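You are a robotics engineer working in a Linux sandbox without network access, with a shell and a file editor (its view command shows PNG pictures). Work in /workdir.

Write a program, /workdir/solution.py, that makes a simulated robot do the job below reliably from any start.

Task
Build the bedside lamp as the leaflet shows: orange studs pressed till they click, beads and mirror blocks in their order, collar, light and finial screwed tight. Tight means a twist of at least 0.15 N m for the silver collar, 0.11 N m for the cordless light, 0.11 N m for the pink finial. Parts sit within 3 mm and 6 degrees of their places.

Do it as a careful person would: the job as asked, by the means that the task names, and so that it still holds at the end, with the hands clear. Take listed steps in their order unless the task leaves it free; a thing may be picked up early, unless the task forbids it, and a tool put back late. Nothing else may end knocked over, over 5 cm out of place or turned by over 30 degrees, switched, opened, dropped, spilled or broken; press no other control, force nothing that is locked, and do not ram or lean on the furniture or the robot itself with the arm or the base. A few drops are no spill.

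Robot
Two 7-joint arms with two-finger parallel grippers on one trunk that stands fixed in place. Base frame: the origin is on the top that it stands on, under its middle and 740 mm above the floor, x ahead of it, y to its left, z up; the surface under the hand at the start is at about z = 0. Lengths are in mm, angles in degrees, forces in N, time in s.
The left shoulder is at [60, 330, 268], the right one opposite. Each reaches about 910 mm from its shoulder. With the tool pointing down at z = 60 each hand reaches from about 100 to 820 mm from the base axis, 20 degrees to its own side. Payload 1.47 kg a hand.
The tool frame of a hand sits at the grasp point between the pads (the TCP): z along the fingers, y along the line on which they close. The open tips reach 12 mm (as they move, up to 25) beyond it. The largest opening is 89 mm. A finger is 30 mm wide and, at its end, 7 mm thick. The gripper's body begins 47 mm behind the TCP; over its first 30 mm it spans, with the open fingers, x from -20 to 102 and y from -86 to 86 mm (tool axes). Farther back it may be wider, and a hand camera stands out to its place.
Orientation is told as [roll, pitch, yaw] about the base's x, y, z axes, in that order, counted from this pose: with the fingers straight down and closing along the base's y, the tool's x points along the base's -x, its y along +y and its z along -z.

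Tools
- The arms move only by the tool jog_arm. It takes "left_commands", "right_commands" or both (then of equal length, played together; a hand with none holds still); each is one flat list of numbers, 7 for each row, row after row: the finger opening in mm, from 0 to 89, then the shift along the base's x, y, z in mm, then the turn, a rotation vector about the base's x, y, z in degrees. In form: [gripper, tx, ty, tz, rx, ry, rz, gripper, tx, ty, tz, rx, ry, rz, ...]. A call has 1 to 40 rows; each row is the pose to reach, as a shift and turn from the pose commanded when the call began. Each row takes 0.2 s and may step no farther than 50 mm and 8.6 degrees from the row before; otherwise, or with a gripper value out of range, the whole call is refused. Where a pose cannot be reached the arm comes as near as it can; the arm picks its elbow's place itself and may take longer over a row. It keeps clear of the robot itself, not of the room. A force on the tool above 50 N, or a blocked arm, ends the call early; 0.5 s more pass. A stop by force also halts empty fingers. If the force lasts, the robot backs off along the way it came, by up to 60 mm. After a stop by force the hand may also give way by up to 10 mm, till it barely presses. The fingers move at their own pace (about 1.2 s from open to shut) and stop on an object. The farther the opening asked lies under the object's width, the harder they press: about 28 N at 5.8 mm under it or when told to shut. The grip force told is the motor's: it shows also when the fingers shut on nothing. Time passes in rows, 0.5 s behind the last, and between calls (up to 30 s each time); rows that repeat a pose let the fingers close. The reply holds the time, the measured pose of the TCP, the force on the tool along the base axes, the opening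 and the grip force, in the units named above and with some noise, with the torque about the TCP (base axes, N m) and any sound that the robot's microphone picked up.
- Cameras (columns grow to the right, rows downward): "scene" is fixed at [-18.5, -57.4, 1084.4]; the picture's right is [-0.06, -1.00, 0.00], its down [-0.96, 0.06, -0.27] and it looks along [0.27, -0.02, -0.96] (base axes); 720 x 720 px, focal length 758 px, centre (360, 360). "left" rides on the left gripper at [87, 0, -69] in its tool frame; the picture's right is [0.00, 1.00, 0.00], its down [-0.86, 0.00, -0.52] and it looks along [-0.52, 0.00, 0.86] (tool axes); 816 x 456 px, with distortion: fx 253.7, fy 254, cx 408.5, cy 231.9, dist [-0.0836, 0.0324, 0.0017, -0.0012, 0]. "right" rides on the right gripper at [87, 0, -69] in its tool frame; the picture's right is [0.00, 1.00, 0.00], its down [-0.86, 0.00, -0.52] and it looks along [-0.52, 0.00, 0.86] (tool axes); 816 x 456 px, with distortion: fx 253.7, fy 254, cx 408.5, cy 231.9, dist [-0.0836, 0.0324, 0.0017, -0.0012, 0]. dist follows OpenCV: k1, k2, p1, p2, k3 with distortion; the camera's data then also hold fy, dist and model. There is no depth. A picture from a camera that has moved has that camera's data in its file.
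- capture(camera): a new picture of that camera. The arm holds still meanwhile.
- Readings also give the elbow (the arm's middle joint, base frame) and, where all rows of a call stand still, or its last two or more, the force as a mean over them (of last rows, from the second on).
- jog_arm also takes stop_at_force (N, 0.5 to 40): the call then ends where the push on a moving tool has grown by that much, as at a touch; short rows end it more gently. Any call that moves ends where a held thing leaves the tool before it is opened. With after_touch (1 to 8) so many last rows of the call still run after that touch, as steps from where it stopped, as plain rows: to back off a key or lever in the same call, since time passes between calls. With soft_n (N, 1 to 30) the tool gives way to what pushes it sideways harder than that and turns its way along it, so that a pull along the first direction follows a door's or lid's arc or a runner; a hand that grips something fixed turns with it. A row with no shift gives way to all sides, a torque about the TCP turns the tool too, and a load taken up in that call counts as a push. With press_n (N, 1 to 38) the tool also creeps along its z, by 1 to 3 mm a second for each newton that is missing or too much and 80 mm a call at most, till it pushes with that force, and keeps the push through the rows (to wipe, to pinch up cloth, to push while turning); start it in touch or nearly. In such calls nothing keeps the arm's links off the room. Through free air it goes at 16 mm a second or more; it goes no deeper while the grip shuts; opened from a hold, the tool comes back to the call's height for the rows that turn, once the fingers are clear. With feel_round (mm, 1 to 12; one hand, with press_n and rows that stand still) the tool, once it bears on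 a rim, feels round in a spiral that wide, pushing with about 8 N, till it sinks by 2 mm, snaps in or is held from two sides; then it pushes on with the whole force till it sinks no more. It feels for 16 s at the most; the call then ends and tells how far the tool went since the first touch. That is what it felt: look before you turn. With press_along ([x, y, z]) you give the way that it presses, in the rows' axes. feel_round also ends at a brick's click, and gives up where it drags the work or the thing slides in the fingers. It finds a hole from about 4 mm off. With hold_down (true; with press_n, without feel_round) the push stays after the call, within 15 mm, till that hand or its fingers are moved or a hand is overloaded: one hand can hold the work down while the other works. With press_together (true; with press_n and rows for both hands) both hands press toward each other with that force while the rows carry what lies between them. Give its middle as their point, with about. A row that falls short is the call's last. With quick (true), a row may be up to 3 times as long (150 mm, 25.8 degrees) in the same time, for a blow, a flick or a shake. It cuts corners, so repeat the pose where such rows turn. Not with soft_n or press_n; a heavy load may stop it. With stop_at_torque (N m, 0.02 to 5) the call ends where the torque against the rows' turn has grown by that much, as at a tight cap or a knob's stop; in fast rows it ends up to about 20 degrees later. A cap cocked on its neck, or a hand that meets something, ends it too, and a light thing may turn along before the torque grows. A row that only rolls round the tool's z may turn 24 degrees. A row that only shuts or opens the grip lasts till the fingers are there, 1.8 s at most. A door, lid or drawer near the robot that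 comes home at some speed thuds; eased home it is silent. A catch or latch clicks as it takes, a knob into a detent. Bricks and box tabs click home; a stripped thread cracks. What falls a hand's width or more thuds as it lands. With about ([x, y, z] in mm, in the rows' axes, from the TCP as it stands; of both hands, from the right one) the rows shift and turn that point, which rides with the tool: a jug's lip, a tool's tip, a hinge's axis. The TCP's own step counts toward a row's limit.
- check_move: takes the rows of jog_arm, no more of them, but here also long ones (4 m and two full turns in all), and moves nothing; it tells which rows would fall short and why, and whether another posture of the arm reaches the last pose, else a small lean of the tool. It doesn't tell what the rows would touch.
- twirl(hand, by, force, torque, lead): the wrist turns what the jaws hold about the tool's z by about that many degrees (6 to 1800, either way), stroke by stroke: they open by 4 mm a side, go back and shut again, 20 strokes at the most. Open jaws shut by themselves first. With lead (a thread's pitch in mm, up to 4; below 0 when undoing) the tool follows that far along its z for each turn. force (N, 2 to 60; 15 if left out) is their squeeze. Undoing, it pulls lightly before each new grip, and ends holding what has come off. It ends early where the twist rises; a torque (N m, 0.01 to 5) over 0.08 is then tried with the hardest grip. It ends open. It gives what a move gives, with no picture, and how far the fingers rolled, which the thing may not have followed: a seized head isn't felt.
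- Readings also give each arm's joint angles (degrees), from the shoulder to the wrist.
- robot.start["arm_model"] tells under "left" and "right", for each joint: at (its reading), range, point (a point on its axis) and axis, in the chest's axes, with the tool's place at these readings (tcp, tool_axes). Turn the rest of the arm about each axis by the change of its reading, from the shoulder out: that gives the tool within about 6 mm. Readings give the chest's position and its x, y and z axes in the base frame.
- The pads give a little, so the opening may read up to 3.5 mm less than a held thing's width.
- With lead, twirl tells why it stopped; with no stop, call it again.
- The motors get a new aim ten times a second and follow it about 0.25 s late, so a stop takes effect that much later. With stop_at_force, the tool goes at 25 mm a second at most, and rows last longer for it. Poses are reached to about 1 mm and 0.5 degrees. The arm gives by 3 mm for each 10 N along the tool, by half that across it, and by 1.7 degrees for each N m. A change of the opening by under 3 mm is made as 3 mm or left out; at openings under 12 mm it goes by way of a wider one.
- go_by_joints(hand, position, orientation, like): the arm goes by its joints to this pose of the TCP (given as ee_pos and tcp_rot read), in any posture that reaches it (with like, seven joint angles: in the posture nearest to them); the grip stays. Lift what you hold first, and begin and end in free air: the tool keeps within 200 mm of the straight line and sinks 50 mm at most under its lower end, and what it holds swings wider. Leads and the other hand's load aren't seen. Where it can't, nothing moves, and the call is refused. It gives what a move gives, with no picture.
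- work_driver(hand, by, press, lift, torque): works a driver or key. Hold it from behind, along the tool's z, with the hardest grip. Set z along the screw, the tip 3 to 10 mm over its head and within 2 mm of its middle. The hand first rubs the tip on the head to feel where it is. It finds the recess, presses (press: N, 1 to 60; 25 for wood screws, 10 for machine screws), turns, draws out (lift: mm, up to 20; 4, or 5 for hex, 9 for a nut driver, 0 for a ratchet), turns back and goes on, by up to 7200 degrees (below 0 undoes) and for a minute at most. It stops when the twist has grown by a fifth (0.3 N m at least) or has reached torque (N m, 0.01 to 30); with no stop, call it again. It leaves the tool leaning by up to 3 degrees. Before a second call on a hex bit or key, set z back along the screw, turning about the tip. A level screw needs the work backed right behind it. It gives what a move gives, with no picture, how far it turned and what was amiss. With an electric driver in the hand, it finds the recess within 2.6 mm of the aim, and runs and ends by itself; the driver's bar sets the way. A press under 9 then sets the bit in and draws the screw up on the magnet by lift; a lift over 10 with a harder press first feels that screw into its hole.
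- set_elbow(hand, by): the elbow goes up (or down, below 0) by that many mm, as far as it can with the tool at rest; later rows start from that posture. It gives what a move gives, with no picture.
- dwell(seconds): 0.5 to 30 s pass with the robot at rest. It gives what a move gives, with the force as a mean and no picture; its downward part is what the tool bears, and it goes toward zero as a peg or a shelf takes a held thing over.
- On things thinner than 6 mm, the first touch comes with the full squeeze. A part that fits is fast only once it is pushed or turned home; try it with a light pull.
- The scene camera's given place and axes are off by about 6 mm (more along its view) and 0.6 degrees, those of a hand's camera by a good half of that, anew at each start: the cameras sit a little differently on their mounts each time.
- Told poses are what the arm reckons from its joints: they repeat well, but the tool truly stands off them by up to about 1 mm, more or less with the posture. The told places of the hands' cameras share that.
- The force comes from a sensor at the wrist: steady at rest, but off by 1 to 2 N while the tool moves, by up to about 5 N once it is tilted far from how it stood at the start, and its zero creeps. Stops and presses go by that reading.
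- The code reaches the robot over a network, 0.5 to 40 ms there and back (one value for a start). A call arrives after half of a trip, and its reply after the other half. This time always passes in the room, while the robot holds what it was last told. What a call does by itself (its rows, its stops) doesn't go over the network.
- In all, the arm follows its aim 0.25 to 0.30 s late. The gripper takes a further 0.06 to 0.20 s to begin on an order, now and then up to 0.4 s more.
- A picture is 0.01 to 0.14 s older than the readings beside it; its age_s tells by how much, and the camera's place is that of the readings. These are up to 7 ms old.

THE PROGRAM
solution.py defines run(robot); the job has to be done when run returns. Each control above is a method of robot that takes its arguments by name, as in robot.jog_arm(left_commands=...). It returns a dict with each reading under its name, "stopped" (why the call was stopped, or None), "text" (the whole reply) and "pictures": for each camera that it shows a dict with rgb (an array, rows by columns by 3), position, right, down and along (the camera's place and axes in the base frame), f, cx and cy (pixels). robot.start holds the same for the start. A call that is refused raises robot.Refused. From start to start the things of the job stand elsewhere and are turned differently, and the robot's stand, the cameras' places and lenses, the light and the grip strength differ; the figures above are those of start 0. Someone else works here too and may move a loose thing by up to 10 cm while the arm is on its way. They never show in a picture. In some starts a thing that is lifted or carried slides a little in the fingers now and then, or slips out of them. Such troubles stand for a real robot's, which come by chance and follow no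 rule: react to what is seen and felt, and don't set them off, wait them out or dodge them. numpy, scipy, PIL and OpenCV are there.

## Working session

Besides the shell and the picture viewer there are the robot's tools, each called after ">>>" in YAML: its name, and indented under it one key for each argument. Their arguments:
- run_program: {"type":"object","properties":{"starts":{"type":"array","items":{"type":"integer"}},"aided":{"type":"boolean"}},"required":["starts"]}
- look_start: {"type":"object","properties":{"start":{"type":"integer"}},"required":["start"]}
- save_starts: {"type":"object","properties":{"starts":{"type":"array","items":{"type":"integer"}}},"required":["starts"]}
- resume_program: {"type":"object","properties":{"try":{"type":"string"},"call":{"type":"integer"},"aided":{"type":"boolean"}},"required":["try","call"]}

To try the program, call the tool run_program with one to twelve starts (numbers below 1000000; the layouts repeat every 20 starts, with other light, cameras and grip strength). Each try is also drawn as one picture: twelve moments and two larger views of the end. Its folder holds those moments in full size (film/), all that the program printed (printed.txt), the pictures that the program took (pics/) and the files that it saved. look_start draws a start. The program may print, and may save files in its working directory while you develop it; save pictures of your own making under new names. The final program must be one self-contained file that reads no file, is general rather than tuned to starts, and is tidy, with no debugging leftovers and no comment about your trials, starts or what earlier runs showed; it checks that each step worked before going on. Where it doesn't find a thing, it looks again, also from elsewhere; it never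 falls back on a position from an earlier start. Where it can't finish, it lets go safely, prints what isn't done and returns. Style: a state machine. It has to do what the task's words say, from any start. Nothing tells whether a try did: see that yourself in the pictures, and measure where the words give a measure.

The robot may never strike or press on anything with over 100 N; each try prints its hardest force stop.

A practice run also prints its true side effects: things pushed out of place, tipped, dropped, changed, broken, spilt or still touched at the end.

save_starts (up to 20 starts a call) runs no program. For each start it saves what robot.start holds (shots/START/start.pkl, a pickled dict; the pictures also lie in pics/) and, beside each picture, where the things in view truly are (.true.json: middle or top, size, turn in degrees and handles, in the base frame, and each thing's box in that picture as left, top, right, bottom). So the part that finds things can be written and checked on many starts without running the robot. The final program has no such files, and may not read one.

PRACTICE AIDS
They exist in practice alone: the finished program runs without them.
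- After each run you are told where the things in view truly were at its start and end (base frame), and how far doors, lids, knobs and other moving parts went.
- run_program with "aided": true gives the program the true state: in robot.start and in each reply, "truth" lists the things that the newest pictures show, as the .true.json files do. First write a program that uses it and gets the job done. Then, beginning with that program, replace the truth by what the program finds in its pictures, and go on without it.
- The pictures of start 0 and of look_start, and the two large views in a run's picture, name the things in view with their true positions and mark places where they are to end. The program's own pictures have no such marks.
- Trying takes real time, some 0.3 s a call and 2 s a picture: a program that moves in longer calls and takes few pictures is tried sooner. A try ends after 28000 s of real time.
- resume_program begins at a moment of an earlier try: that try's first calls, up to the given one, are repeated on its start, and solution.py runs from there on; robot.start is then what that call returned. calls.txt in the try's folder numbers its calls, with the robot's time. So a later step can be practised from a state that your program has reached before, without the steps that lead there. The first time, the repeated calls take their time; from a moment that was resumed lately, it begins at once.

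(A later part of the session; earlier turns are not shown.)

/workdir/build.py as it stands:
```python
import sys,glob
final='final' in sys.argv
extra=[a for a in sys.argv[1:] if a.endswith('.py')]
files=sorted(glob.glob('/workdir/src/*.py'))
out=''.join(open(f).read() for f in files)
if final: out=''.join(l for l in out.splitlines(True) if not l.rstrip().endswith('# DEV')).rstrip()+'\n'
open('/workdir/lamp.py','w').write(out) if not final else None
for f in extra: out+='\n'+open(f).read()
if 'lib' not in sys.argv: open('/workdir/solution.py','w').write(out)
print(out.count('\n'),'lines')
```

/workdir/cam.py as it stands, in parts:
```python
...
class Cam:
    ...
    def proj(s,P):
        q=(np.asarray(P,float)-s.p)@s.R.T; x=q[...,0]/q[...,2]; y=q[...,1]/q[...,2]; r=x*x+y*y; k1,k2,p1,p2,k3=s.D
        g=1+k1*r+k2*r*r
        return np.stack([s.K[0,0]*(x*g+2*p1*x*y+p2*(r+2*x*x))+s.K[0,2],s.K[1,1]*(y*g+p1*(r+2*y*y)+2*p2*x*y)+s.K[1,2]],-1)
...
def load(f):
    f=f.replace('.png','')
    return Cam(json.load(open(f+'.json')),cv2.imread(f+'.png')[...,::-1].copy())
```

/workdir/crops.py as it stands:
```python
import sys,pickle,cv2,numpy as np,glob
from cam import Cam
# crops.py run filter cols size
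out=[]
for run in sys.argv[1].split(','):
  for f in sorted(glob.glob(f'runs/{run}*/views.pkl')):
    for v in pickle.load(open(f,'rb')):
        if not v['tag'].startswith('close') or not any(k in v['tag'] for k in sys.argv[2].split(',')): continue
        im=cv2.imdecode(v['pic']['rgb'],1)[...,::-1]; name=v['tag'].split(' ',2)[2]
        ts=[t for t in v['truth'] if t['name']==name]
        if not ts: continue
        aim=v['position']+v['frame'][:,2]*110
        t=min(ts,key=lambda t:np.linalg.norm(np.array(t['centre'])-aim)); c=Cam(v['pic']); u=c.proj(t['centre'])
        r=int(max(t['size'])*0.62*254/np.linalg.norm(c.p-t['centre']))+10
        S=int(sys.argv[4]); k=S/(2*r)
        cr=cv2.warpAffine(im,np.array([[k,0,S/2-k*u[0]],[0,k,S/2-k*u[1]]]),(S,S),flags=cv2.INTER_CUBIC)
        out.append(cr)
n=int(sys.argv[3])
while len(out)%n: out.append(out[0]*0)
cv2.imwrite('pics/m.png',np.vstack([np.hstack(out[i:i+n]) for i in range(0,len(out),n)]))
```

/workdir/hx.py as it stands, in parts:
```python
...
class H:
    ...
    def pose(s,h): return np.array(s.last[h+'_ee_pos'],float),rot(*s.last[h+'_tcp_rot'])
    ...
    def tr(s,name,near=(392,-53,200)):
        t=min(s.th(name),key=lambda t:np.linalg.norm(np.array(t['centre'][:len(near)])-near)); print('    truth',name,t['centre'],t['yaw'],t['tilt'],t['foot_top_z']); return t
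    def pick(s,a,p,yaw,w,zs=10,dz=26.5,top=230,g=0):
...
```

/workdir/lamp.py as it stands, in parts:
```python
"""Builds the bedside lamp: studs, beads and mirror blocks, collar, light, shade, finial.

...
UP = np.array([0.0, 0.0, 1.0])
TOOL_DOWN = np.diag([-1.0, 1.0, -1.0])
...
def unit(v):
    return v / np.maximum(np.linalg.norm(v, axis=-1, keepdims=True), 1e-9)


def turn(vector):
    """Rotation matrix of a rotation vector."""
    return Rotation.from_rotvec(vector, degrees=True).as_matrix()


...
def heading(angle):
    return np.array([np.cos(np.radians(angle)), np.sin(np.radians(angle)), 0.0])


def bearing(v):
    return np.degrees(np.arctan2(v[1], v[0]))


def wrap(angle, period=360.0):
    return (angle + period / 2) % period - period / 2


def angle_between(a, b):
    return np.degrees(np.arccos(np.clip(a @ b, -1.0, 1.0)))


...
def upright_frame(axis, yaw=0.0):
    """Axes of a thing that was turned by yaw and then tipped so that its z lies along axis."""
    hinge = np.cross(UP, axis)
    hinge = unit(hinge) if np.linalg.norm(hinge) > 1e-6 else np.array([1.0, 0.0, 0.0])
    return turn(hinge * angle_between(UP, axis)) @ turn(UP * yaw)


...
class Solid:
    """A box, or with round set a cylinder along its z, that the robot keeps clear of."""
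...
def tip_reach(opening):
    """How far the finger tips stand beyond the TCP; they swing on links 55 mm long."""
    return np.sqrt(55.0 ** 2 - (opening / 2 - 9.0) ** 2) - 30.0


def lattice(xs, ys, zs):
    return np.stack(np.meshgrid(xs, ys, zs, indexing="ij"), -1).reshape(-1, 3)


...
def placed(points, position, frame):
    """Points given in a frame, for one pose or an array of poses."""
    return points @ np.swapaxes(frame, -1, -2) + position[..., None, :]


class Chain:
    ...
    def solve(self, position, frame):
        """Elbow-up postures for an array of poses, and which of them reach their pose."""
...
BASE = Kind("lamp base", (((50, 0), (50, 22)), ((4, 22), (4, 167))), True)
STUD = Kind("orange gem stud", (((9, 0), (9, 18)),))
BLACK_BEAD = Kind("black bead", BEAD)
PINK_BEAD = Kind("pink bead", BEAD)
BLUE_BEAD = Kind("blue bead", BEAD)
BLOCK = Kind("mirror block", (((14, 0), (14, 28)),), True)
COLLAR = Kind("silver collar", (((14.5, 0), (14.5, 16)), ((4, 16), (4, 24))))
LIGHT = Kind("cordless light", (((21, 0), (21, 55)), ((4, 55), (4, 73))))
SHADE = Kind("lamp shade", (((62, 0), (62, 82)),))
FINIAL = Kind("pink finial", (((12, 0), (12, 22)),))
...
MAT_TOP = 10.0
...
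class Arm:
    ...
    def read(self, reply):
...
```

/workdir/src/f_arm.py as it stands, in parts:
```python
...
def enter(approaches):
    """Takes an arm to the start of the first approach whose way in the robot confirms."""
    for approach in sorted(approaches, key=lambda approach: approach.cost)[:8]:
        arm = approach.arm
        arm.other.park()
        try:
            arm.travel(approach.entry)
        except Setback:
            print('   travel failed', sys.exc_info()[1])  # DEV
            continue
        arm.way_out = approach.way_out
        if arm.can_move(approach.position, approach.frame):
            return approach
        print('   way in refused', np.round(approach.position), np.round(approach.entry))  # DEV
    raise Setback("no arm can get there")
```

```bash
cd /workdir; cat > src/z_dev.py <<'E'
import sys, pickle, time  # DEV
TRACE = []  # DEV
def note(*words):  # DEV
    if not TRACE: TRACE.append(open('trace.txt', 'w', buffering=1))  # DEV
    print(*words, file=TRACE[0])  # DEV
def trace(arm, control, arguments):  # DEV
    extra = {k: v for k, v in arguments.items() if not k.endswith('commands') and k not in ('hand', 'position', 'orientation', 'like')}  # DEV
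    rpy = Rotation.from_matrix(arm.frame @ TOOL_DOWN).as_euler('xyz', degrees=True)  # DEV
    note('      .', arm.side[0], control[:5], extra or '', np.round(arm.position, 1), np.round(rpy).astype(int), 'F', np.round(arm.force).astype(int), 'w', arm.width, np.round(arm.joints).astype(int) if control[0] == 'g' else '', arm.stopped or '', arm.heard)  # DEV
E
sed -i "s/print('   travel failed'/note('   travel failed'/; s/print('   way in refused'/note('   way in refused'/" src/f_arm.py
python - <<'E'
import pickle
for s in (2,3):
    last=None
    for i,v in enumerate(pickle.load(open(f'/workdir/runs/014_start{s}/views.pkl','rb'))):
        for t in v['truth']:
            if t['name']=='cordless light' and (t['centre'],t['yaw'])!=last:
                last=(t['centre'],t['yaw']); print(s,i,v['tag'],v['position'].round(),last,t['tilt'])
E
python crops.py 014_start10,014_start12,014_start3,014_start18 stud,collar 10 150
```

```text
2 0 survey [289. 400. 340.] ([376.0, -139.0, 31.0], 119.0) 90
2 47 close 13 cordless light [ 376. -139.  105.] ([304.0, -149.0, 29.0], -125.0) 90
3 0 survey [290. 400. 340.] ([472.0, -124.0, 31.0], 70.0) 90
3 45 close 13 cordless light [ 472. -123.  104.] ([479.0, -168.0, 29.0], -40.0) 90
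3 46 close 14 pink finial [484. -14. 150.] ([474.0, -218.0, 29.0], -38.0) 90
```

View /workdir/pics/m.png

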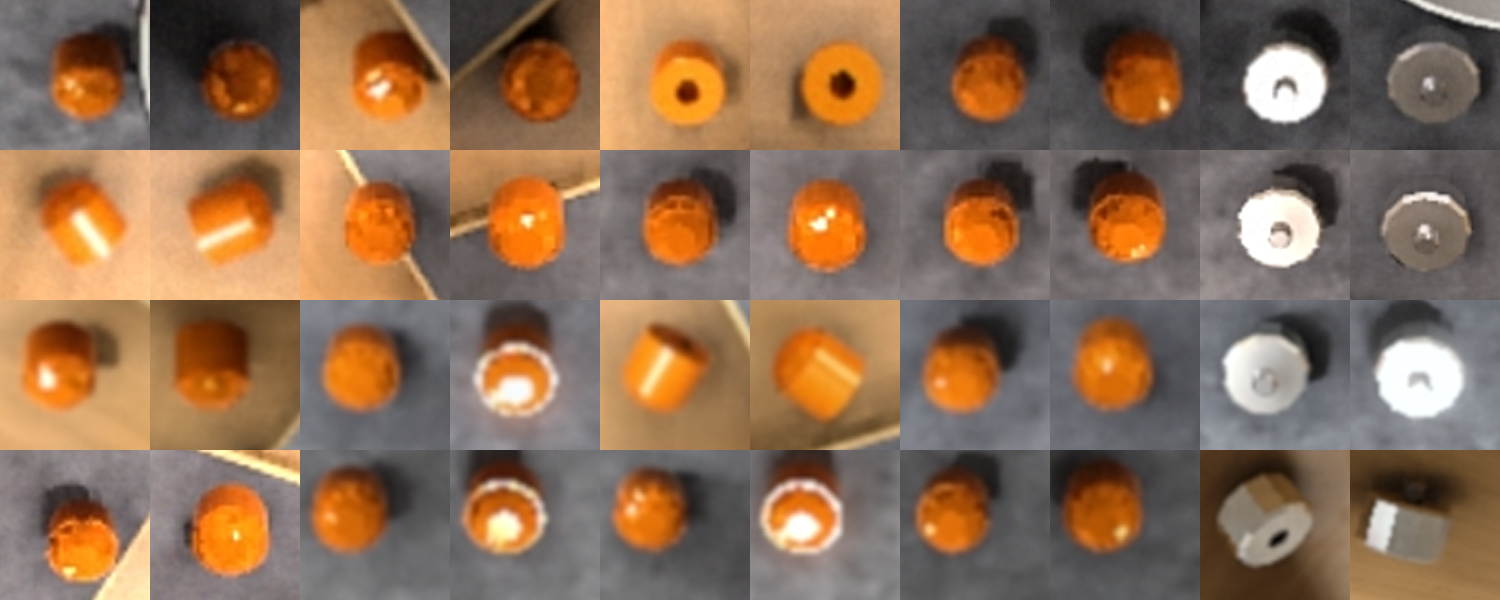

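```bash
cd /workdir; python - <<'E'
import pickle,cv2,numpy as np
from cam import Cam
out=[]
for s in (2,3,10):
    vs=[v for v in pickle.load(open(f'runs/014_start{s}/views.pkl','rb')) if v['tag']=='calib']
    for v in (vs[0],vs[3],vs[6],vs[8]):
        im=cv2.imdecode(v['pic']['rgb'],1)[...,::-1]; t=[t for t in v['truth'] if t['name']=='lamp base'][0]
        c=Cam(v['pic']); P=np.array(t['centre'])*[1,1,0]+[0,0,50]; u=c.proj(P); r=85*254/np.linalg.norm(c.p-P); S=380;k=S/(2*r)
        out.append(cv2.warpAffine(im,np.array([[k,0,S/2-k*u[0]],[0,k,S/2-k*u[1]]]),(S,S),flags=cv2.INTER_CUBIC))
cv2.imwrite('pics/m.png',np.vstack([np.hstack(out[i:i+4]) for i in range(0,12,4)]))
E
```

```text
(no output)
```

View /workdir/pics/m.png

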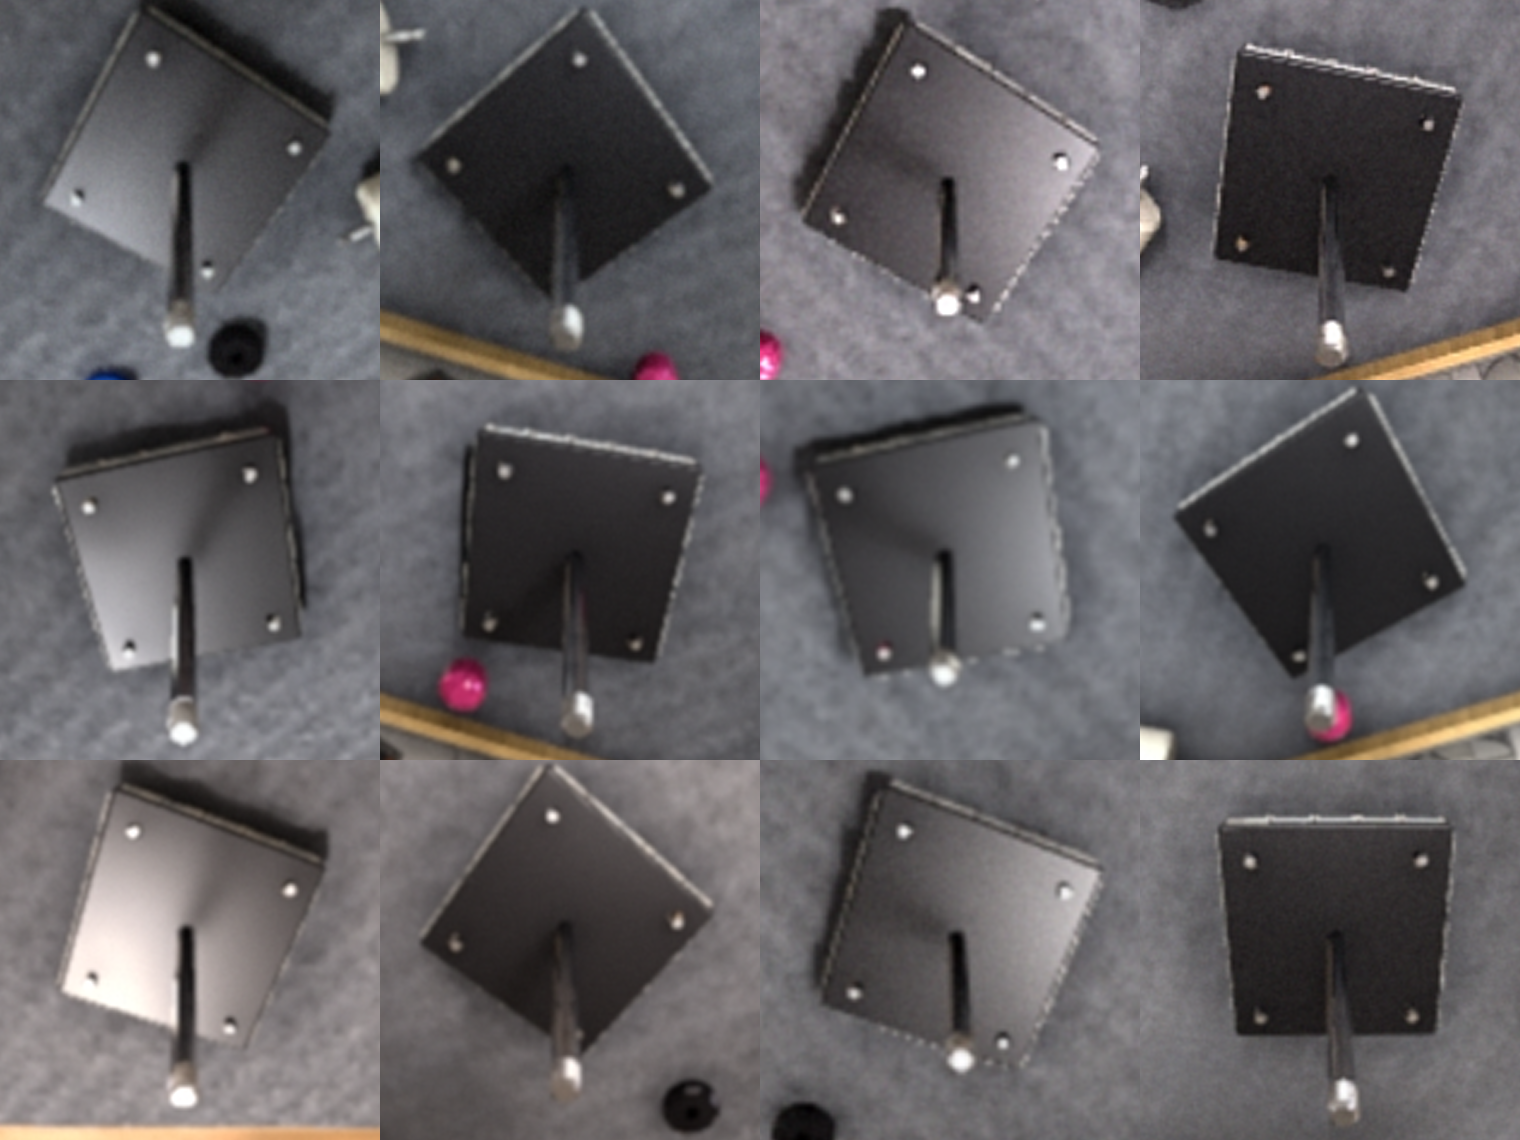

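```bash
cd /workdir; cat > src/c_kit.py <<'E'


# ----------------------------------------------------------------------------- the kit

def turned_edges(profile, sides=36, at=(0.0, 0.0), sharp=50.0):
    """Edge samples of a turned or square piece, given as (radius, height) from its foot up.

    Each row holds a point, the stretch of edge that it stands for, the normals of the two
    faces that meet there, and whether the edge shows when both of them do.
    """
    profile = np.array(profile, float)
    slopes = unit(np.diff(profile, axis=0))
    outward = np.c_[slopes[:, 1], -slopes[:, 0]]
    half = 180.0 / sides
    corner = 1 / np.cos(np.radians(half)) if sides == 4 else 1.0
    rows = []

    def add(a, b, one, other, shows):
        count = int(np.ceil(np.linalg.norm(b - a) / 4))
        for i in range(count):
            rows.append([a + (b - a) * (i + 0.5) / count + [*at, 0], (b - a) / count, one, other, [shows] * 3])

    for angle in np.arange(sides) * 2 * half:
        left, right = ([heading(angle + side) * r * corner + UP * z for r, z in profile] for side in (-half, half))
        faces, following = ([heading(angle + side) * r + UP * z for r, z in outward] for side in (0, 2 * half))
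        for i in range(len(profile)):
            below, above = faces[max(i - 1, 0)], faces[min(i, len(faces) - 1)]
            add(left[i], right[i], below, above, below is above or angle_between(below, above) > sharp)
            if i and profile[i, 1] > profile[i - 1, 1]:
                add(right[i - 1], right[i], below, following[i - 1], False)
    return np.array(rows, float)


def spoke_edges(inner, outer, height, width):
    return np.array([[heading(angle) * r + heading(angle + 90) * side + UP * height, heading(angle) * 4, UP, UP, [1] * 3]
                     for angle in (0, 120, 240) for r in np.arange(inner, outer, 4) for side in (-width / 2, width / 2)])


@dataclass(eq=False)
class Kind:
    """Shape and look of a part; heights count from its foot along its axis."""
    name: str
    colour: str
    blocks: tuple            # (radius, from, to) of the solids that wrap it
    edges: np.ndarray
    period: float = 0.0      # turn about its axis after which it looks the same; 0 if round
    tilts: tuple = ()        # tilts at which it can come to rest, other than upright

    def __post_init__(self):
        self.radius, self.height = self.blocks[0][0], self.blocks[-1][2]
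        self.square = self.period == 90


PINS = np.array([[36.0, 36, 0], [-36, 36, 0], [-36, -36, 0], [36, -36, 0]])
BEAD_EDGES = turned_edges(((4.2, 0), (13, 0), (16.4, 4), (16.4, 9), (13, 13), (4.2, 13)), sharp=90)
BASE = Kind("lamp base", "dark", ((50, 0, 22), (4, 22, 167)), np.vstack(
    [turned_edges(((48, 22), (0, 22)), 4), turned_edges(((4, 60), (4, 167), (0, 167)), 12, sharp=100)]
    + [turned_edges(((2.5, 31.5), (0, 31.5)), 12, pin[:2]) for pin in PINS]), 90)
STUD = Kind("orange stud", "orange", ((9, 0, 18),),
            turned_edges(((2.7, 0), (9, 0), (9, 11), (7.5, 14.5), (4, 18), (0, 18)), sharp=80), tilts=(90, 180))
BLACK_BEAD = Kind("black bead", "dark", ((16.5, 0, 13),), BEAD_EDGES, tilts=(28, 90))
PINK_BEAD = Kind("pink bead", "pink", ((16.5, 0, 13),), BEAD_EDGES, tilts=(28, 90))
BLUE_BEAD = Kind("blue bead", "blue", ((16.5, 0, 13),), BEAD_EDGES, tilts=(28, 90))
BLOCK = Kind("mirror block", "pale", ((14, 0, 28),),
             turned_edges(((4.5, 0), (14, 0), (14, 28), (4.5, 28)), 4), 90, (25, 90))
COLLAR = Kind("silver collar", "pale", ((14.5, 0, 16), (4, 16, 24)), np.vstack(
    [turned_edges(((4, 0), (14.3, 0), (14.3, 15), (0, 15))), turned_edges(((3.2, 15.1), (3.2, 24), (0, 24)), 12)]),
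    tilts=(28, 90, 146))
LIGHT = Kind("cordless light", "pale", ((21, 0, 55), (4, 55, 73)), np.vstack(
    [turned_edges(((3.5, 0), (21, 0), (21, 12))), turned_edges(((21, 12), (21, 55), (0, 55)))[1:],
     turned_edges(((2.7, 55.1), (2.7, 73), (0, 73)), 12)]), tilts=(90,))
SHADE = Kind("lamp shade", "pale", ((62, 0, 82),), np.vstack(
    [turned_edges(((62, 0), (62, 82), (0, 82)), 48), turned_edges(((13, 82), (3.5, 82)), 24),
     spoke_edges(18, 58, 76, 3)]), 120)
FINIAL = Kind("pink finial", "pink", ((12, 0, 22),),
              turned_edges(((3, 0), (10, 0), (12, 9), (11, 15), (5, 22), (0, 22)), sharp=75), tilts=(90, 180))


@dataclass(eq=False)
class Part:
    """A part with the place of its foot's middle and its axes."""
    kind: Kind
    foot: np.ndarray
    frame: np.ndarray
    score: float = 0.0

    @property
    def axis(self):
        return self.frame[:, 2]

    @property
    def tilt(self):
        return angle_between(UP, self.axis)

    @property
    def yaw(self):
        return bearing(self.frame[:, 0])

    @property
    def centre(self):
        """Middle of its body."""
        return self.at(self.kind.blocks[0][2] / 2)

    def at(self, height):
        return self.foot + self.axis * height

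    def moved(self, position, frame):
        """The same part as seen from outside a frame that stands at this pose."""
        return Part(self.kind, frame @ self.foot + position, frame @ self.frame, self.score)

    def seen_from(self, position, frame):
        return self.moved(-position @ frame, frame.T)

    def points(self):
        return placed(self.kind.edges[::3, 0], self.foot, self.frame)

    def solids(self):
        return [Solid(self.at((low + high) / 2), np.array([r, r, (high - low) / 2]), self.frame, not self.kind.square)
                for r, low, high in self.kind.blocks]
E
cat > src/d_vision.py <<'E'


# ----------------------------------------------------------------------------- pictures

class Mount:
    """How a hand camera sits on its mount: shift and turn in its own axes, found by calibration."""

    def __init__(self):
        self.error = np.zeros(6)


def sample(image, pixels):
    """The image's values at these places."""
    flat = np.clip(pixels.reshape(-1, 2), -9, 9999).astype(np.float32)
    rows = np.pad(flat, ((0, -len(flat) % 512), (0, 0))).reshape(-1, 512, 2)
    values = cv2.remap(image, rows, None, cv2.INTER_LINEAR)
    return values.reshape(rows.shape[0] * 512, -1)[:len(flat)].reshape(*pixels.shape[:-1], -1)


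class View:
    """One picture of a hand camera, with its colours balanced on the grey mat."""

    def __init__(self, picture, mount, hand):
        self.mount = mount
        self.told_position = np.array(picture["position"], float)
        self.told_axes = Rotation.from_matrix(np.array([picture[k] for k in ("right", "down", "along")]).T).as_matrix()
        self.focal = np.array([picture["f"], picture.get("fy", picture["f"])])
        self.middle = np.array([picture["cx"], picture["cy"]])
        self.distortion = picture.get("dist", np.zeros(5))
        self.settle()
        rgb = picture["rgb"].astype(np.float32)
        self.free = np.zeros(rgb.shape[:2], np.float32)
        self.free[5:-5, 5:-5] = 1
        for points in hand:
            self.cover(points)
        pixels = self.project(lattice(np.arange(200, 460, 8), np.arange(-330, 330, 8), [MAT_TOP]))
        mat = sample(rgb, pixels)[sample(self.free, pixels)[:, 0] > 0.9]
        grey = mat[np.ptp(mat, axis=1) < 0.4 * mat.max(1)]
        self.rgb = rgb / np.float32(np.median(grey, axis=0) if len(grey) > 30 else np.median(rgb))
        soft = np.log(cv2.GaussianBlur(self.rgb, (0, 0), 0.6) + 0.5)
        self.features = soft @ np.float32([[1 / 3, 0.6, -0.4], [1 / 3, 0, 0.8], [1 / 3, -0.6, -0.4]])

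    def settle(self):
        """Takes over the latest calibration."""
        self.position = self.told_position + self.told_axes @ self.mount.error[:3]
        self.axes = self.told_axes @ turn(self.mount.error[3:])

    def project(self, points):
        local = (points - self.position) @ self.axes
        depth = np.maximum(local[..., 2], np.hypot(local[..., 0], local[..., 1]) / 2.2 + 1e-6)
        x, y = local[..., 0] / depth, local[..., 1] / depth
        k1, k2, p1, p2, k3 = self.distortion
        r = x * x + y * y
        gain = 1 + r * (k1 + r * (k2 + r * k3))
        bent = [x * gain + 2 * p1 * x * y + p2 * (r + 2 * x * x), y * gain + 2 * p2 * x * y + p1 * (r + 2 * y * y)]
        return np.stack(bent, -1) * self.focal + self.middle

    def cover(self, points):
        """Leaves out what lies behind these points."""
        hull = cv2.convexHull(self.project(points).astype(np.int32))
        cv2.fillConvexPoly(self.free, hull, 0.0)
        cv2.polylines(self.free, [hull], True, 0.0, 5)

    def shows(self, points):
        return sample(self.free, self.project(points))[..., 0] > 0.9

    def contrast(self, pixels, normals):
        """How strongly the picture changes across these places."""
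        step = sample(self.features, pixels + normals * 0.8) - sample(self.features, pixels - normals * 0.8)
        return np.sqrt((step * step).sum(-1))

    def outline(self, part):
        """The part's edges that show from here: points, pixels, normals and lengths in the picture."""
        edges = part.kind.edges
        sight = (self.position - part.foot) @ part.frame - edges[:, 0]
        one, other = (sight * edges[:, 2]).sum(1) > 0, (sight * edges[:, 3]).sum(1) > 0
        edges = edges[(one != other) | (one & (edges[:, 4, 0] > 0))]
        points = placed(edges[:, 0], part.foot, part.frame)
        pixels, ahead = self.project(np.stack([points, points + edges[:, 1] @ part.frame.T]))
        along = ahead - pixels
        free = sample(self.free, pixels)[:, 0] > 0.9
        return points[free], pixels[free], unit(along[free, ::-1] * [1, -1]), np.linalg.norm(along[free], axis=1)


def firmness(contrast):
    """From 0 for the mat's grain to 1 for a sure edge."""
    return contrast ** 2 / (contrast ** 2 + 0.1 ** 2)


def match_edges(part, view, reach):
    """For each edge point of a part, the best edge of the picture within reach pixels.

    Gives the points, how their pixel moves across the edge for each mm, the miss in pixels,
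    the edge's firmness and the length that the point stands for.
    """
    points, pixels, normals, lengths = view.outline(part)
    if not len(points):
        return points, points, lengths, lengths, lengths
    offsets = np.arange(-reach - 0.5, reach + 0.6, 0.5)
    across = view.contrast(pixels[:, None] + normals[:, None] * offsets[:, None], normals[:, None])
    before, here, after = across[:, :-2], across[:, 1:-1], across[:, 2:]
    peaks = (here >= before) & (here > after)
    merit = peaks * np.sqrt(here) * firmness(here) * np.exp(-0.8 * (offsets[1:-1] / reach) ** 2)
    best = np.arange(len(points)), merit.argmax(1)
    bend = np.minimum(before[best] + after[best] - 2 * here[best], -1e-6)
    miss = offsets[best[1] + 1] + np.clip(0.25 * (before[best] - after[best]) / bend, -0.25, 0.25)
    slopes = ((view.project(points[:, None] + np.eye(3)) - pixels[:, None]) * normals[:, None]).sum(-1)
    return points, slopes, miss, firmness(here[best]) * peaks[best], lengths


def agreement(part, views):
    """Share of the part's outline that lies on edges of the pictures."""
    found, whole = 0.0, 1e-6
    for view in views:
        _, _, miss, firm, lengths = match_edges(part, view, 2)
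        found += lengths @ (firm * np.exp(-miss ** 2 / 1.5))
        whole += lengths.sum()
    return found / whole


def adjust(sightings, reaches, mounts=()):
    """Moves parts, and with mounts also the cameras, till outlines and pictures agree.

    Each sighting is a part, its views, and the rows (shift in mm, turn in degrees) of the ways
    in which it may move, each as long as a likely error.
    """
    starts = np.cumsum([6 * len(mounts)] + [len(ways) for _, _, ways in sightings])
    mount_ways = np.array([5, 5, 5, 0.5, 0.5, 0.5])
    for reach in reaches:
        rows, misses, weights = [], [], []
        for (part, views, ways), start in zip(sightings, starts):
            for view in views:
                points, slopes, miss, firm, lengths = match_edges(part, view, reach)
                row = np.zeros((len(points), starts[-1]))
                row[:, start:start + len(ways)] = np.c_[slopes, np.radians(np.cross(points - part.centre, slopes))] @ ways.T
                if view.mount in mounts:
                    swing = np.radians(np.cross(points - view.position, slopes))
                    first = 6 * mounts.index(view.mount)
                    row[:, first:first + 6] = -np.c_[slopes @ view.axes, swing @ view.axes] * mount_ways
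                rows.append(row), misses.append(miss), weights.append(firm * lengths)
        rows, misses, weights = np.vstack(rows), np.concatenate(misses), np.concatenate(weights)
        step = np.zeros(starts[-1])
        for scale in (reach, reach / 2, reach / 3):
            weighted = rows.T * (weights / (1 + ((misses - rows @ step) / scale) ** 2) ** 2)
            step = np.linalg.solve(weighted @ rows + 3 * np.eye(len(step)), weighted @ misses)
        for i, mount in enumerate(mounts):
            mount.error += step[6 * i:6 * i + 6] * mount_ways
        for (part, views, ways), start in zip(sightings, starts):
            change = step[start:start + len(ways)] @ ways
            centre, spin = part.centre, turn(change[3:])
            part.foot, part.frame = centre + change[:3] + spin @ (part.foot - centre), spin @ part.frame
            for view in views if mounts else ():
                view.settle()
E
sed -i '/^MAT_TOP = 10.0$/,+2d' src/e_room.py; sed -i 's/^PINS = /MAT_TOP = 10.0\nPINS = /' src/c_kit.py; head -12 src/e_room.py
cat >> src/b_robot.py <<'E'


def hand_outlines(opening):
    """The convex pieces of the gripper that show in its camera's picture, in the tool frame."""
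    tip, inner = tip_reach(opening), opening / 2
    finger = np.vstack([lattice([-14, 14], [inner, inner + 7], [tip]),
                        lattice([-16, 16], [inner, inner + 14], [tip - 12, tip - 48])])
    link = np.vstack([lattice([-17, 17], [inner, inner + 30], [tip - 44]), lattice([-17, 17], [25, 90], [-60])])
    return [finger, link, finger * [1, -1, 1], link * [1, -1, 1], lattice([-24, 24], [-52, 52], [-47, -80])]
E
python build.py lib
cat > data.py <<'E'
import pickle,cv2,numpy as np,glob
import lamp; from lamp import *
KINDS={'lamp base':BASE,'orange gem stud':STUD,'black bead':BLACK_BEAD,'pink bead':PINK_BEAD,'blue bead':BLUE_BEAD,'mirror block':BLOCK,'silver collar':COLLAR,'cordless light':LIGHT,'lamp shade':SHADE,'pink finial':FINIAL}
RUNS={int(f.split('start')[1].split('/')[0]):f for f in sorted(glob.glob('/workdir/runs/01[34]*/views.pkl'))}
def load(s,tags=('survey','calib','close'),cal=False):
    mounts={'left':Mount(),'right':Mount()}; out=[]
    if cal:
        for k,e in pickle.load(open('/workdir/dev/mounts.pkl','rb'))[s].items(): mounts[k].error=e.copy()
    for v in pickle.load(open(RUNS.get(s,s),'rb')):
        if not v['tag'].startswith(tags): continue
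        pic=dict(v['pic']); pic['rgb']=cv2.imdecode(pic['rgb'],1)
        w=View(pic,mounts[v['side']],[placed(p,v['position'],v['frame']) for p in hand_outlines(v['width'])])
        w.tag=v['tag']; w.truth=v['truth']; w.side=v['side']; w.raw=pic['rgb']; w.hand=(v['position'],v['frame']); out.append(w)
    return out,mounts
def truths(views):
    T=[]
    for v in views:
        for t in v.truth:
            if t['name'] in KINDS and not any(u['name']==t['name'] and (np.linalg.norm(np.subtract(u['centre'],t['centre']))<15 or t['name']=='cordless light') for u in T): T.append(t)
    return T
def part_of(t):
    k=KINDS[t['name']]; c=np.array(t['centre'],float); return Part(k,np.array([c[0],c[1],t['foot_top_z'][0]]),upright_frame(UP,t['yaw']))
def draw(view,parts,centre,radius,S=250):
    u=view.project(np.array(centre,float)); r=radius*254/np.linalg.norm(view.position-centre); k=S/(2*r)
    im=cv2.warpAffine(view.raw[...,::-1],np.array([[k,0,S/2-k*u[0]],[0,k,S/2-k*u[1]]]),(S,S),flags=cv2.INTER_CUBIC)
    for p in parts:
        for px in view.outline(p)[1]: cv2.circle(im,tuple(np.round(((px-u)*k+S/2)*8).astype(int)),8,(0,255,0),-1,cv2.LINE_AA,3)
    return im
def sheet(ims,n,f='/workdir/pics/m.png'):
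    ims=list(ims)
    while len(ims)%n: ims.append(ims[0]*0)
    cv2.imwrite(f,np.vstack([np.hstack(ims[i:i+n]) for i in range(0,len(ims),n)]))
E
cat > dev/cal0.py <<'E'
import sys; sys.path.insert(0,'/workdir')
from data import *
np.set_printoptions(precision=2,suppress=True,linewidth=150)
res={}
for s in RUNS:
    views,mounts=load(s); T=[t for t in truths(views) if t['tilt']<2 and t['name'] not in('lamp shade',)]
    parts=[part_of(t) for t in T]
    XY=np.eye(6)[[0,1,5]]*[3,3,0,0,0,3]
    def vs(p): return [v for v in views if v.shows(p.centre) and np.linalg.norm(v.position-p.centre)<480]
    adjust([(p,vs(p),XY*1e-3) for p in parts if p.kind.colour in('orange','pink','blue')],(10,8,6,4,3),list(mounts.values()))
    adjust([(p,vs(p),XY) for p in parts],(3,2,2,2),list(mounts.values()))
    e=np.array([p.foot[:2]-t['centre'][:2] for p,t in zip(parts,T)])
    print(s,mounts['left'].error,mounts['right'].error,'bias',e.mean(0),'sd',e.std(0))
    res[s]={k:m.error for k,m in mounts.items()}
pickle.dump(res,open('/workdir/dev/mounts.pkl','wb'))
E
time python dev/cal0.py
```

```text
# ----------------------------------------------------------------------------- the room

class Room:
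    """What has been seen so far: the mat, the lamp as far as it is built, and the loose parts."""

    def __init__(self):
        self.mat = Solid.box((150, -600, -10), (520, 600, MAT_TOP))
        self.base = None
        self.loose = []
        self.fitted = []
743 lines
0 [ 0.67 -0.61  6.34 -0.63  0.21  0.05] [ 1.15  4.41 -1.88 -0.36  0.07  0.33] bias [-1.14 -0.26] sd [0.57 0.18]
10 [ 1.33  3.49 -1.86 -0.05  0.16  0.22] [-4.22 -2.6   4.55 -0.22  0.26 -0.18] bias [-0.74 -0.17] sd [0.34 0.48]
12 [-1.39  0.64 -1.34 -0.23 -0.01  0.14] [-1.23  0.31  0.97  0.05  0.23  0.09] bias [ 0.28 -0.93] sd [0.34 0.34]
16 [ 1.33  2.25 -0.28 -0.2  -0.19 -0.08] [ 2.53  0.04  2.5  -0.17  0.15  0.18] bias [0.71 0.1 ] sd [0.4  0.22]
17 [ 1.42  3.69 -2.15  0.05  0.02  0.44] [ 2.15 -1.98 -4.78 -0.19  0.16 -0.3 ] bias [0.08 1.09] sd [0.39 0.48]
18 [-0.55 -4.48  0.09 -0.17  0.06 -0.03] [ 5.41  4.81  3.75  0.22  0.13 -0.32] bias [-1.7  -0.17] sd [0.37 0.37]
2 [ 2.23  2.35  0.57 -0.17  0.1  -0.17] [ 0.54 -2.43  0.17 -0.04 -0.02 -0.05] bias [0.42 0.58] sd [0.25 0.36]
3 [-0.29 -1.16 -3.84 -0.08  0.23 -0.28] [ 1.08  1.2   2.26  0.01  0.43 -0.24] bias [-1.25  0.9 ] sd [0.52 0.64]
9 [-1.39 -0.72  3.77 -0.24  0.07  0.07] [-1.66 -1.02  3.45 -0.52  0.21  0.07] bias [-1.02 -0.09] sd [0.33 0.25]
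real	0m17.834s
user	0m23.634s
sys	0m1.066s
```

```bash
cd /workdir; cat > dev/ov.py <<'E'
import sys; sys.path.insert(0,'/workdir')
from data import *
XY=np.eye(6)[[0,1,5]]*[3,3,0,0,0,3]
ims=[]
for s in (12,):
    views,_=load(s,cal=True); seen=set()
    for t in truths(views):
        if t['name'] in seen or t['name'] in('blue bead',) or (t['tilt']>2 and t['name']!='cordless light'): continue
        seen.add(t['name']); p=part_of(t)
        if p.kind is LIGHT:
            best=None
            for a in range(0,360,15):
                q=Part(LIGHT,np.array(t['centre'])-heading(a)*36.5,upright_frame(heading(a)))
                vs=sorted(views,key=lambda v:np.linalg.norm(v.position-q.centre)+999*(not v.shows(q.centre)))[:3]
                adjust([(q,vs,XY)],(5,3,2)); q.score=agreement(q,vs)
                if best is None or q.score>best.score: best=q
            p=best
        vs=sorted(views,key=lambda v:np.linalg.norm(v.position-p.centre)+999*(not v.shows(p.centre)))[:3]
        adjust([(p,vs,XY)],(4,3,2,2)); print(t['name'],t['centre'],t['yaw'],p.foot.round(1),round(p.yaw),round(agreement(p,vs),2))
        ims+=[draw(v,[p],p.centre,p.kind.radius*1.45+3,300) for v in vs[:2]]
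sheet(ims,5)
E
python dev/ov.py
```

```text
lamp base [440.0, 137.0, 93.0] 11.0 [440.7 135.4  10. ] 11 0.4
black bead [270.0, -87.0, 17.0] 161.0 [270.1 -88.2  10. ] 161 0.49
mirror block [406.0, -135.0, 24.0] 169.0 [ 405.8 -135.9   10. ] 169 0.48
pink bead [229.0, 281.0, 17.0] -145.0 [228.7 280.4  10. ] -145 0.45
lamp shade [436.0, -457.0, 51.0] -16.0 [ 436.3 -458.2   10. ] -16 0.24
orange gem stud [189.0, -80.0, 19.0] 99.0 [189.7 -80.9  10. ] 99 0.71
silver collar [393.0, -209.0, 22.0] 90.0 [ 393.7 -209.7   10. ] 90 0.58
cordless light [399.0, -284.0, 31.0] 0.0 [ 364.6 -274.3   31. ] 73 0.51
pink finial [319.0, -4.0, 21.0] 139.0 [319.  -4.  10.] 138 0.46
```

View /workdir/pics/m.png

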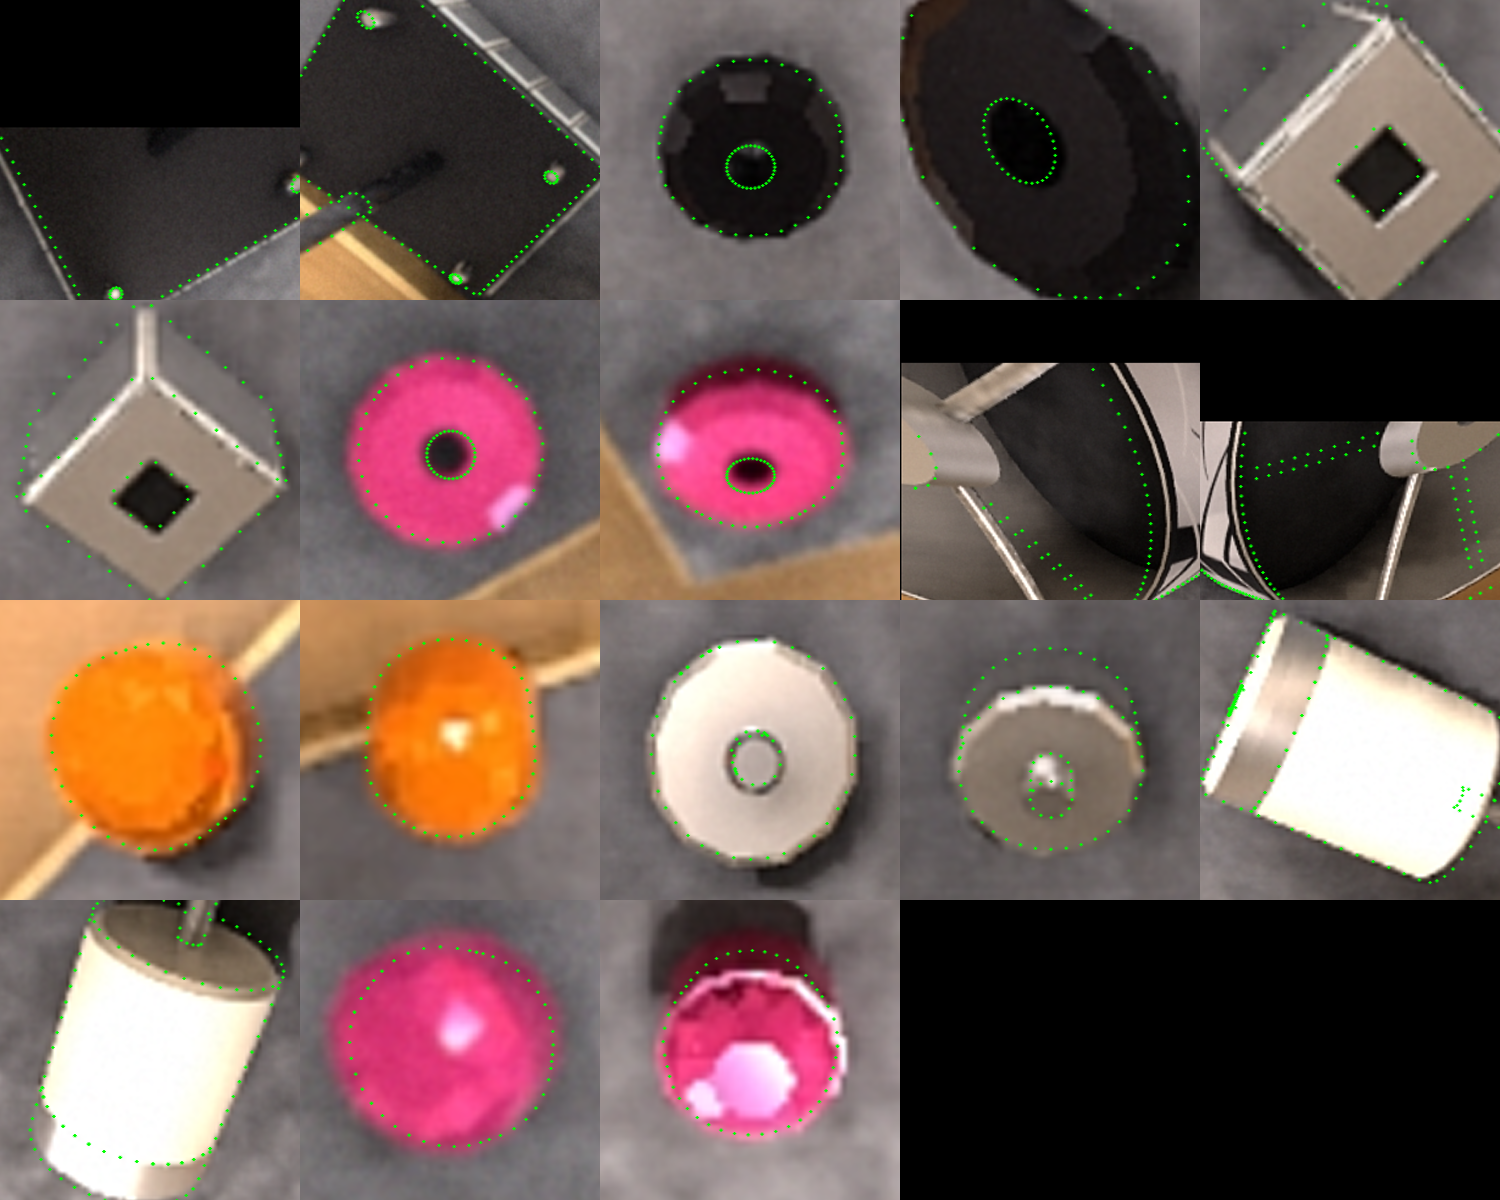

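```bash
cd /workdir; cat > dev/shape.py <<'E'
import sys; sys.path.insert(0,'/workdir')
from data import *
XY=np.eye(6)[[0,1,5]]*[3,3,0,0,0,3]; ALL=np.diag([3,3,3,5,5,5.])
te=turned_edges
M={
'stud':([STUD],dict(r=9,z1=11,r2=8,z2=12,r3=7,z3=15,r4=4,z4=18),lambda r,z1,r2,z2,r3,z3,r4,z4: te(((2.7,0),(r,0),(r,z1),(r3,z3),(r4,z4),(0,z4)),sharp=80)),
'finial':([FINIAL],dict(r=12,z1=12,r3=10,z3=17,r4=5,z4=22),lambda r,z1,r3,z3,r4,z4: te(((3,0),(r,0),(r,z1),(r3,z3),(r4,z4),(0,z4)),sharp=80)),
'bead':([PINK_BEAD,BLUE_BEAD,BLACK_BEAD],dict(h=4.2,r0=13.5,r=16.5,b=3,z=13),lambda h,r0,r,b,z: te(((h,0),(r0,0),(r,b),(r,z-b),(r0,z),(h,z)),sharp=90)),
'block':([BLOCK],dict(h=4.5,r=14,z=28),lambda h,r,z: te(((h,0),(r,0),(r,z),(h,z)),4)),
'collar':([COLLAR],dict(r=14.3,z=15,s=3.3,z2=24),lambda r,z,s,z2: np.vstack([te(((4,0),(r,0),(r,z),(0,z))),te(((s,z+.1),(s,z2),(0,z2)),12)])),
'light':([LIGHT],dict(r=21,z1=12,r1=20.5,z=54,s=2.7,z2=73,h=3.5),lambda r,z1,r1,z,s,z2,h: np.vstack([te(((h,0),(r,0),(r,z1))),te(((r1,z1+.1),(r1,z),(0,z))),te(((s,z+.1),(s,z2),(0,z2)),12)])),
'shade':([SHADE],dict(r=62,z=80,rh=12,zh=82,h=3.5,z0=66,z1=76,w=3),lambda r,z,rh,zh,h,z0,z1,w: np.vstack([te(((r,0),(r,z),(0,z)),48),te(((rh,zh),(h,zh)),24),
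   np.array([[heading(a)*q+heading(a+90)*sd+UP*(z0+(z1-z0)*(q-12)/50),heading(a)*4,UP,UP,[1]*3] for a in (0,120,240) for q in np.arange(18,58,4) for sd in(-w/2,w/2)])])),
'base':([BASE],dict(r=48,z=22,p=2.5,zp=31.5,a=36,rp=4,zt=167),lambda r,z,p,zp,a,rp,zt: np.vstack([te(((r,z),(0,z)),4),te(((rp,100),(rp,zt),(0,zt)),12,sharp=100)]+[te(((p,zp),(0,zp)),12,pin[:2]/36*a) for pin in PINS])),
}
D={s:load(s,cal=True)[0] for s in (0,10,12,16,17,18)}
for name in sys.argv[1:]:
    kinds,par,f=M[name]; inst=[]
    def setp(par):
        e=f(**par)
        for k in kinds: k.edges=e
    setp(par)
    for s,views in D.items():
        for t in truths(views):
            if KINDS[t['name']] not in kinds or (t['tilt']>2 and name!='light'): continue
            p=part_of(t); c=np.array(t['centre'])
            vs=sorted([v for v in views if v.shows(c) and np.all(np.abs(v.project(c)-[408,228])<[260,170])],key=lambda v:np.linalg.norm(v.position-c))[:5]
            hy=[p]
            if name=='light': hy=[Part(LIGHT,c-heading(a)*36.5,upright_frame(heading(a))) for a in range(0,360,15)]
            if name=='shade': hy=[Part(SHADE,p.foot,upright_frame(UP,a)) for a in range(0,120,5)]
            for q in hy: adjust([(q,vs,XY)],(5,3,2)); q.score=agreement(q,vs)
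            p=max(hy,key=lambda q:q.score); inst.append((p,vs))
            if name=='shade': print(t['yaw'],round(p.yaw,1),round(wrap(p.yaw-t['yaw'],120),1))
    def obj(par): setp(par); return np.mean([agreement(p,vs) for p,vs in inst])
    for step in (2,1,1,.5,.5,.25):
        best=obj(par)
        for k in par:
            for d in (step,-step):
                while True:
                    q=dict(par); q[k]+=d; o=obj(q)
                    if o>best+1e-4 and q[k]>1.5: best,par=o,q
                    else: break
        setp(par)
        for p,vs in inst: adjust([(p,vs,XY)],(2,2))
    print(name,len(inst),par,round(best,3),flush=True)
E
export OMP_NUM_THREADS=1 OPENBLAS_NUM_THREADS=1; (timeout 550 python dev/shape.py stud finial bead block > /tmp/a.txt 2>&1 &) ; timeout 550 python dev/shape.py collar light shade base; sleep 20; cat /tmp/a.txt
```

```text
stud 22 {'r': 8.5, 'z1': 12.75, 'r2': 8, 'z2': 12, 'r3': 6.25, 'z3': 15, 'r4': 3.75, 'z4': 18} 0.66
finial 6 {'r': 12, 'z1': 15.25, 'r3': 9.75, 'z3': 19, 'r4': 5, 'z4': 22} 0.668
bead 21 {'h': 3.95, 'r0': 12.5, 'r': 16.5, 'b': 2.5, 'z': 13} 0.646
block 18 {'h': 4.25, 'r': 13.75, 'z': 27.0} 0.543bash:  2851 Killed                     timeout 550 python dev/shape.py collar light shade base
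```

```bash
cd /workdir; python - <<'E'
import re
s=open('src/d_vision.py').read()
s=s.replace('''        rgb = picture["rgb"].astype(np.float32)
        self.free = np.zeros(rgb.shape[:2], np.float32)
''','''        self.rgb = np.ascontiguousarray(picture["rgb"], np.uint8)
        self.free = np.zeros(self.rgb.shape[:2], np.uint8)
''')
s=s.replace("mat = sample(rgb, pixels)[sample(self.free, pixels)[:, 0] > 0.9]","mat = sample(self.rgb, pixels)[sample(self.free, pixels)[:, 0] > 0]")
s=s.replace('''        self.rgb = rgb / np.float32(np.median(grey, axis=0) if len(grey) > 30 else np.median(rgb))
        soft = np.log(cv2.GaussianBlur(self.rgb, (0, 0), 0.6) + 0.5)
''','''        self.grey = np.float32(np.median(grey, axis=0) if len(grey) > 30 else np.median(self.rgb)) + 1
        soft = np.log(cv2.GaussianBlur(self.rgb / self.grey, (0, 0), 0.6) + 0.5)
''')
s=s.replace("hull, 0.0)","hull, 0)").replace("True, 0.0, 5)","True, 0, 5)").replace("[..., 0] > 0.9","[..., 0] > 0").replace("[:, 0] > 0.9","[:, 0] > 0")
open('src/d_vision.py','w').write(s)
E
python build.py lib; export OMP_NUM_THREADS=1 OPENBLAS_NUM_THREADS=1; timeout 550 python dev/shape.py collar light shade base
```

```text
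743 lines
collar 5 {'r': 14.55, 'z': 15.5, 's': 2.55, 'z2': 15.75} 0.516
light 6 {'r': 21, 'z1': 12, 'r1': 21.25, 'z': 53, 's': 2.45, 'z2': 71.75, 'h': 4.0} 0.508
-146.0 64.1 -29.9
87.0 56.6 -30.4
-16.0 73.5 -30.5
-173.0 36.2 -30.8
-74.0 15.6 -30.4
-119.0 90.9 -30.1
shade 6 {'r': 62.5, 'z': 74, 'rh': 12.5, 'zh': 82, 'h': 3.0, 'z0': 72.0, 'z1': 72.5, 'w': 3.75} 0.626
base 6 {'r': 50, 'z': 20, 'p': 2.5, 'zp': 30.25, 'a': 36, 'rp': 4, 'zt': 165} 0.582
```

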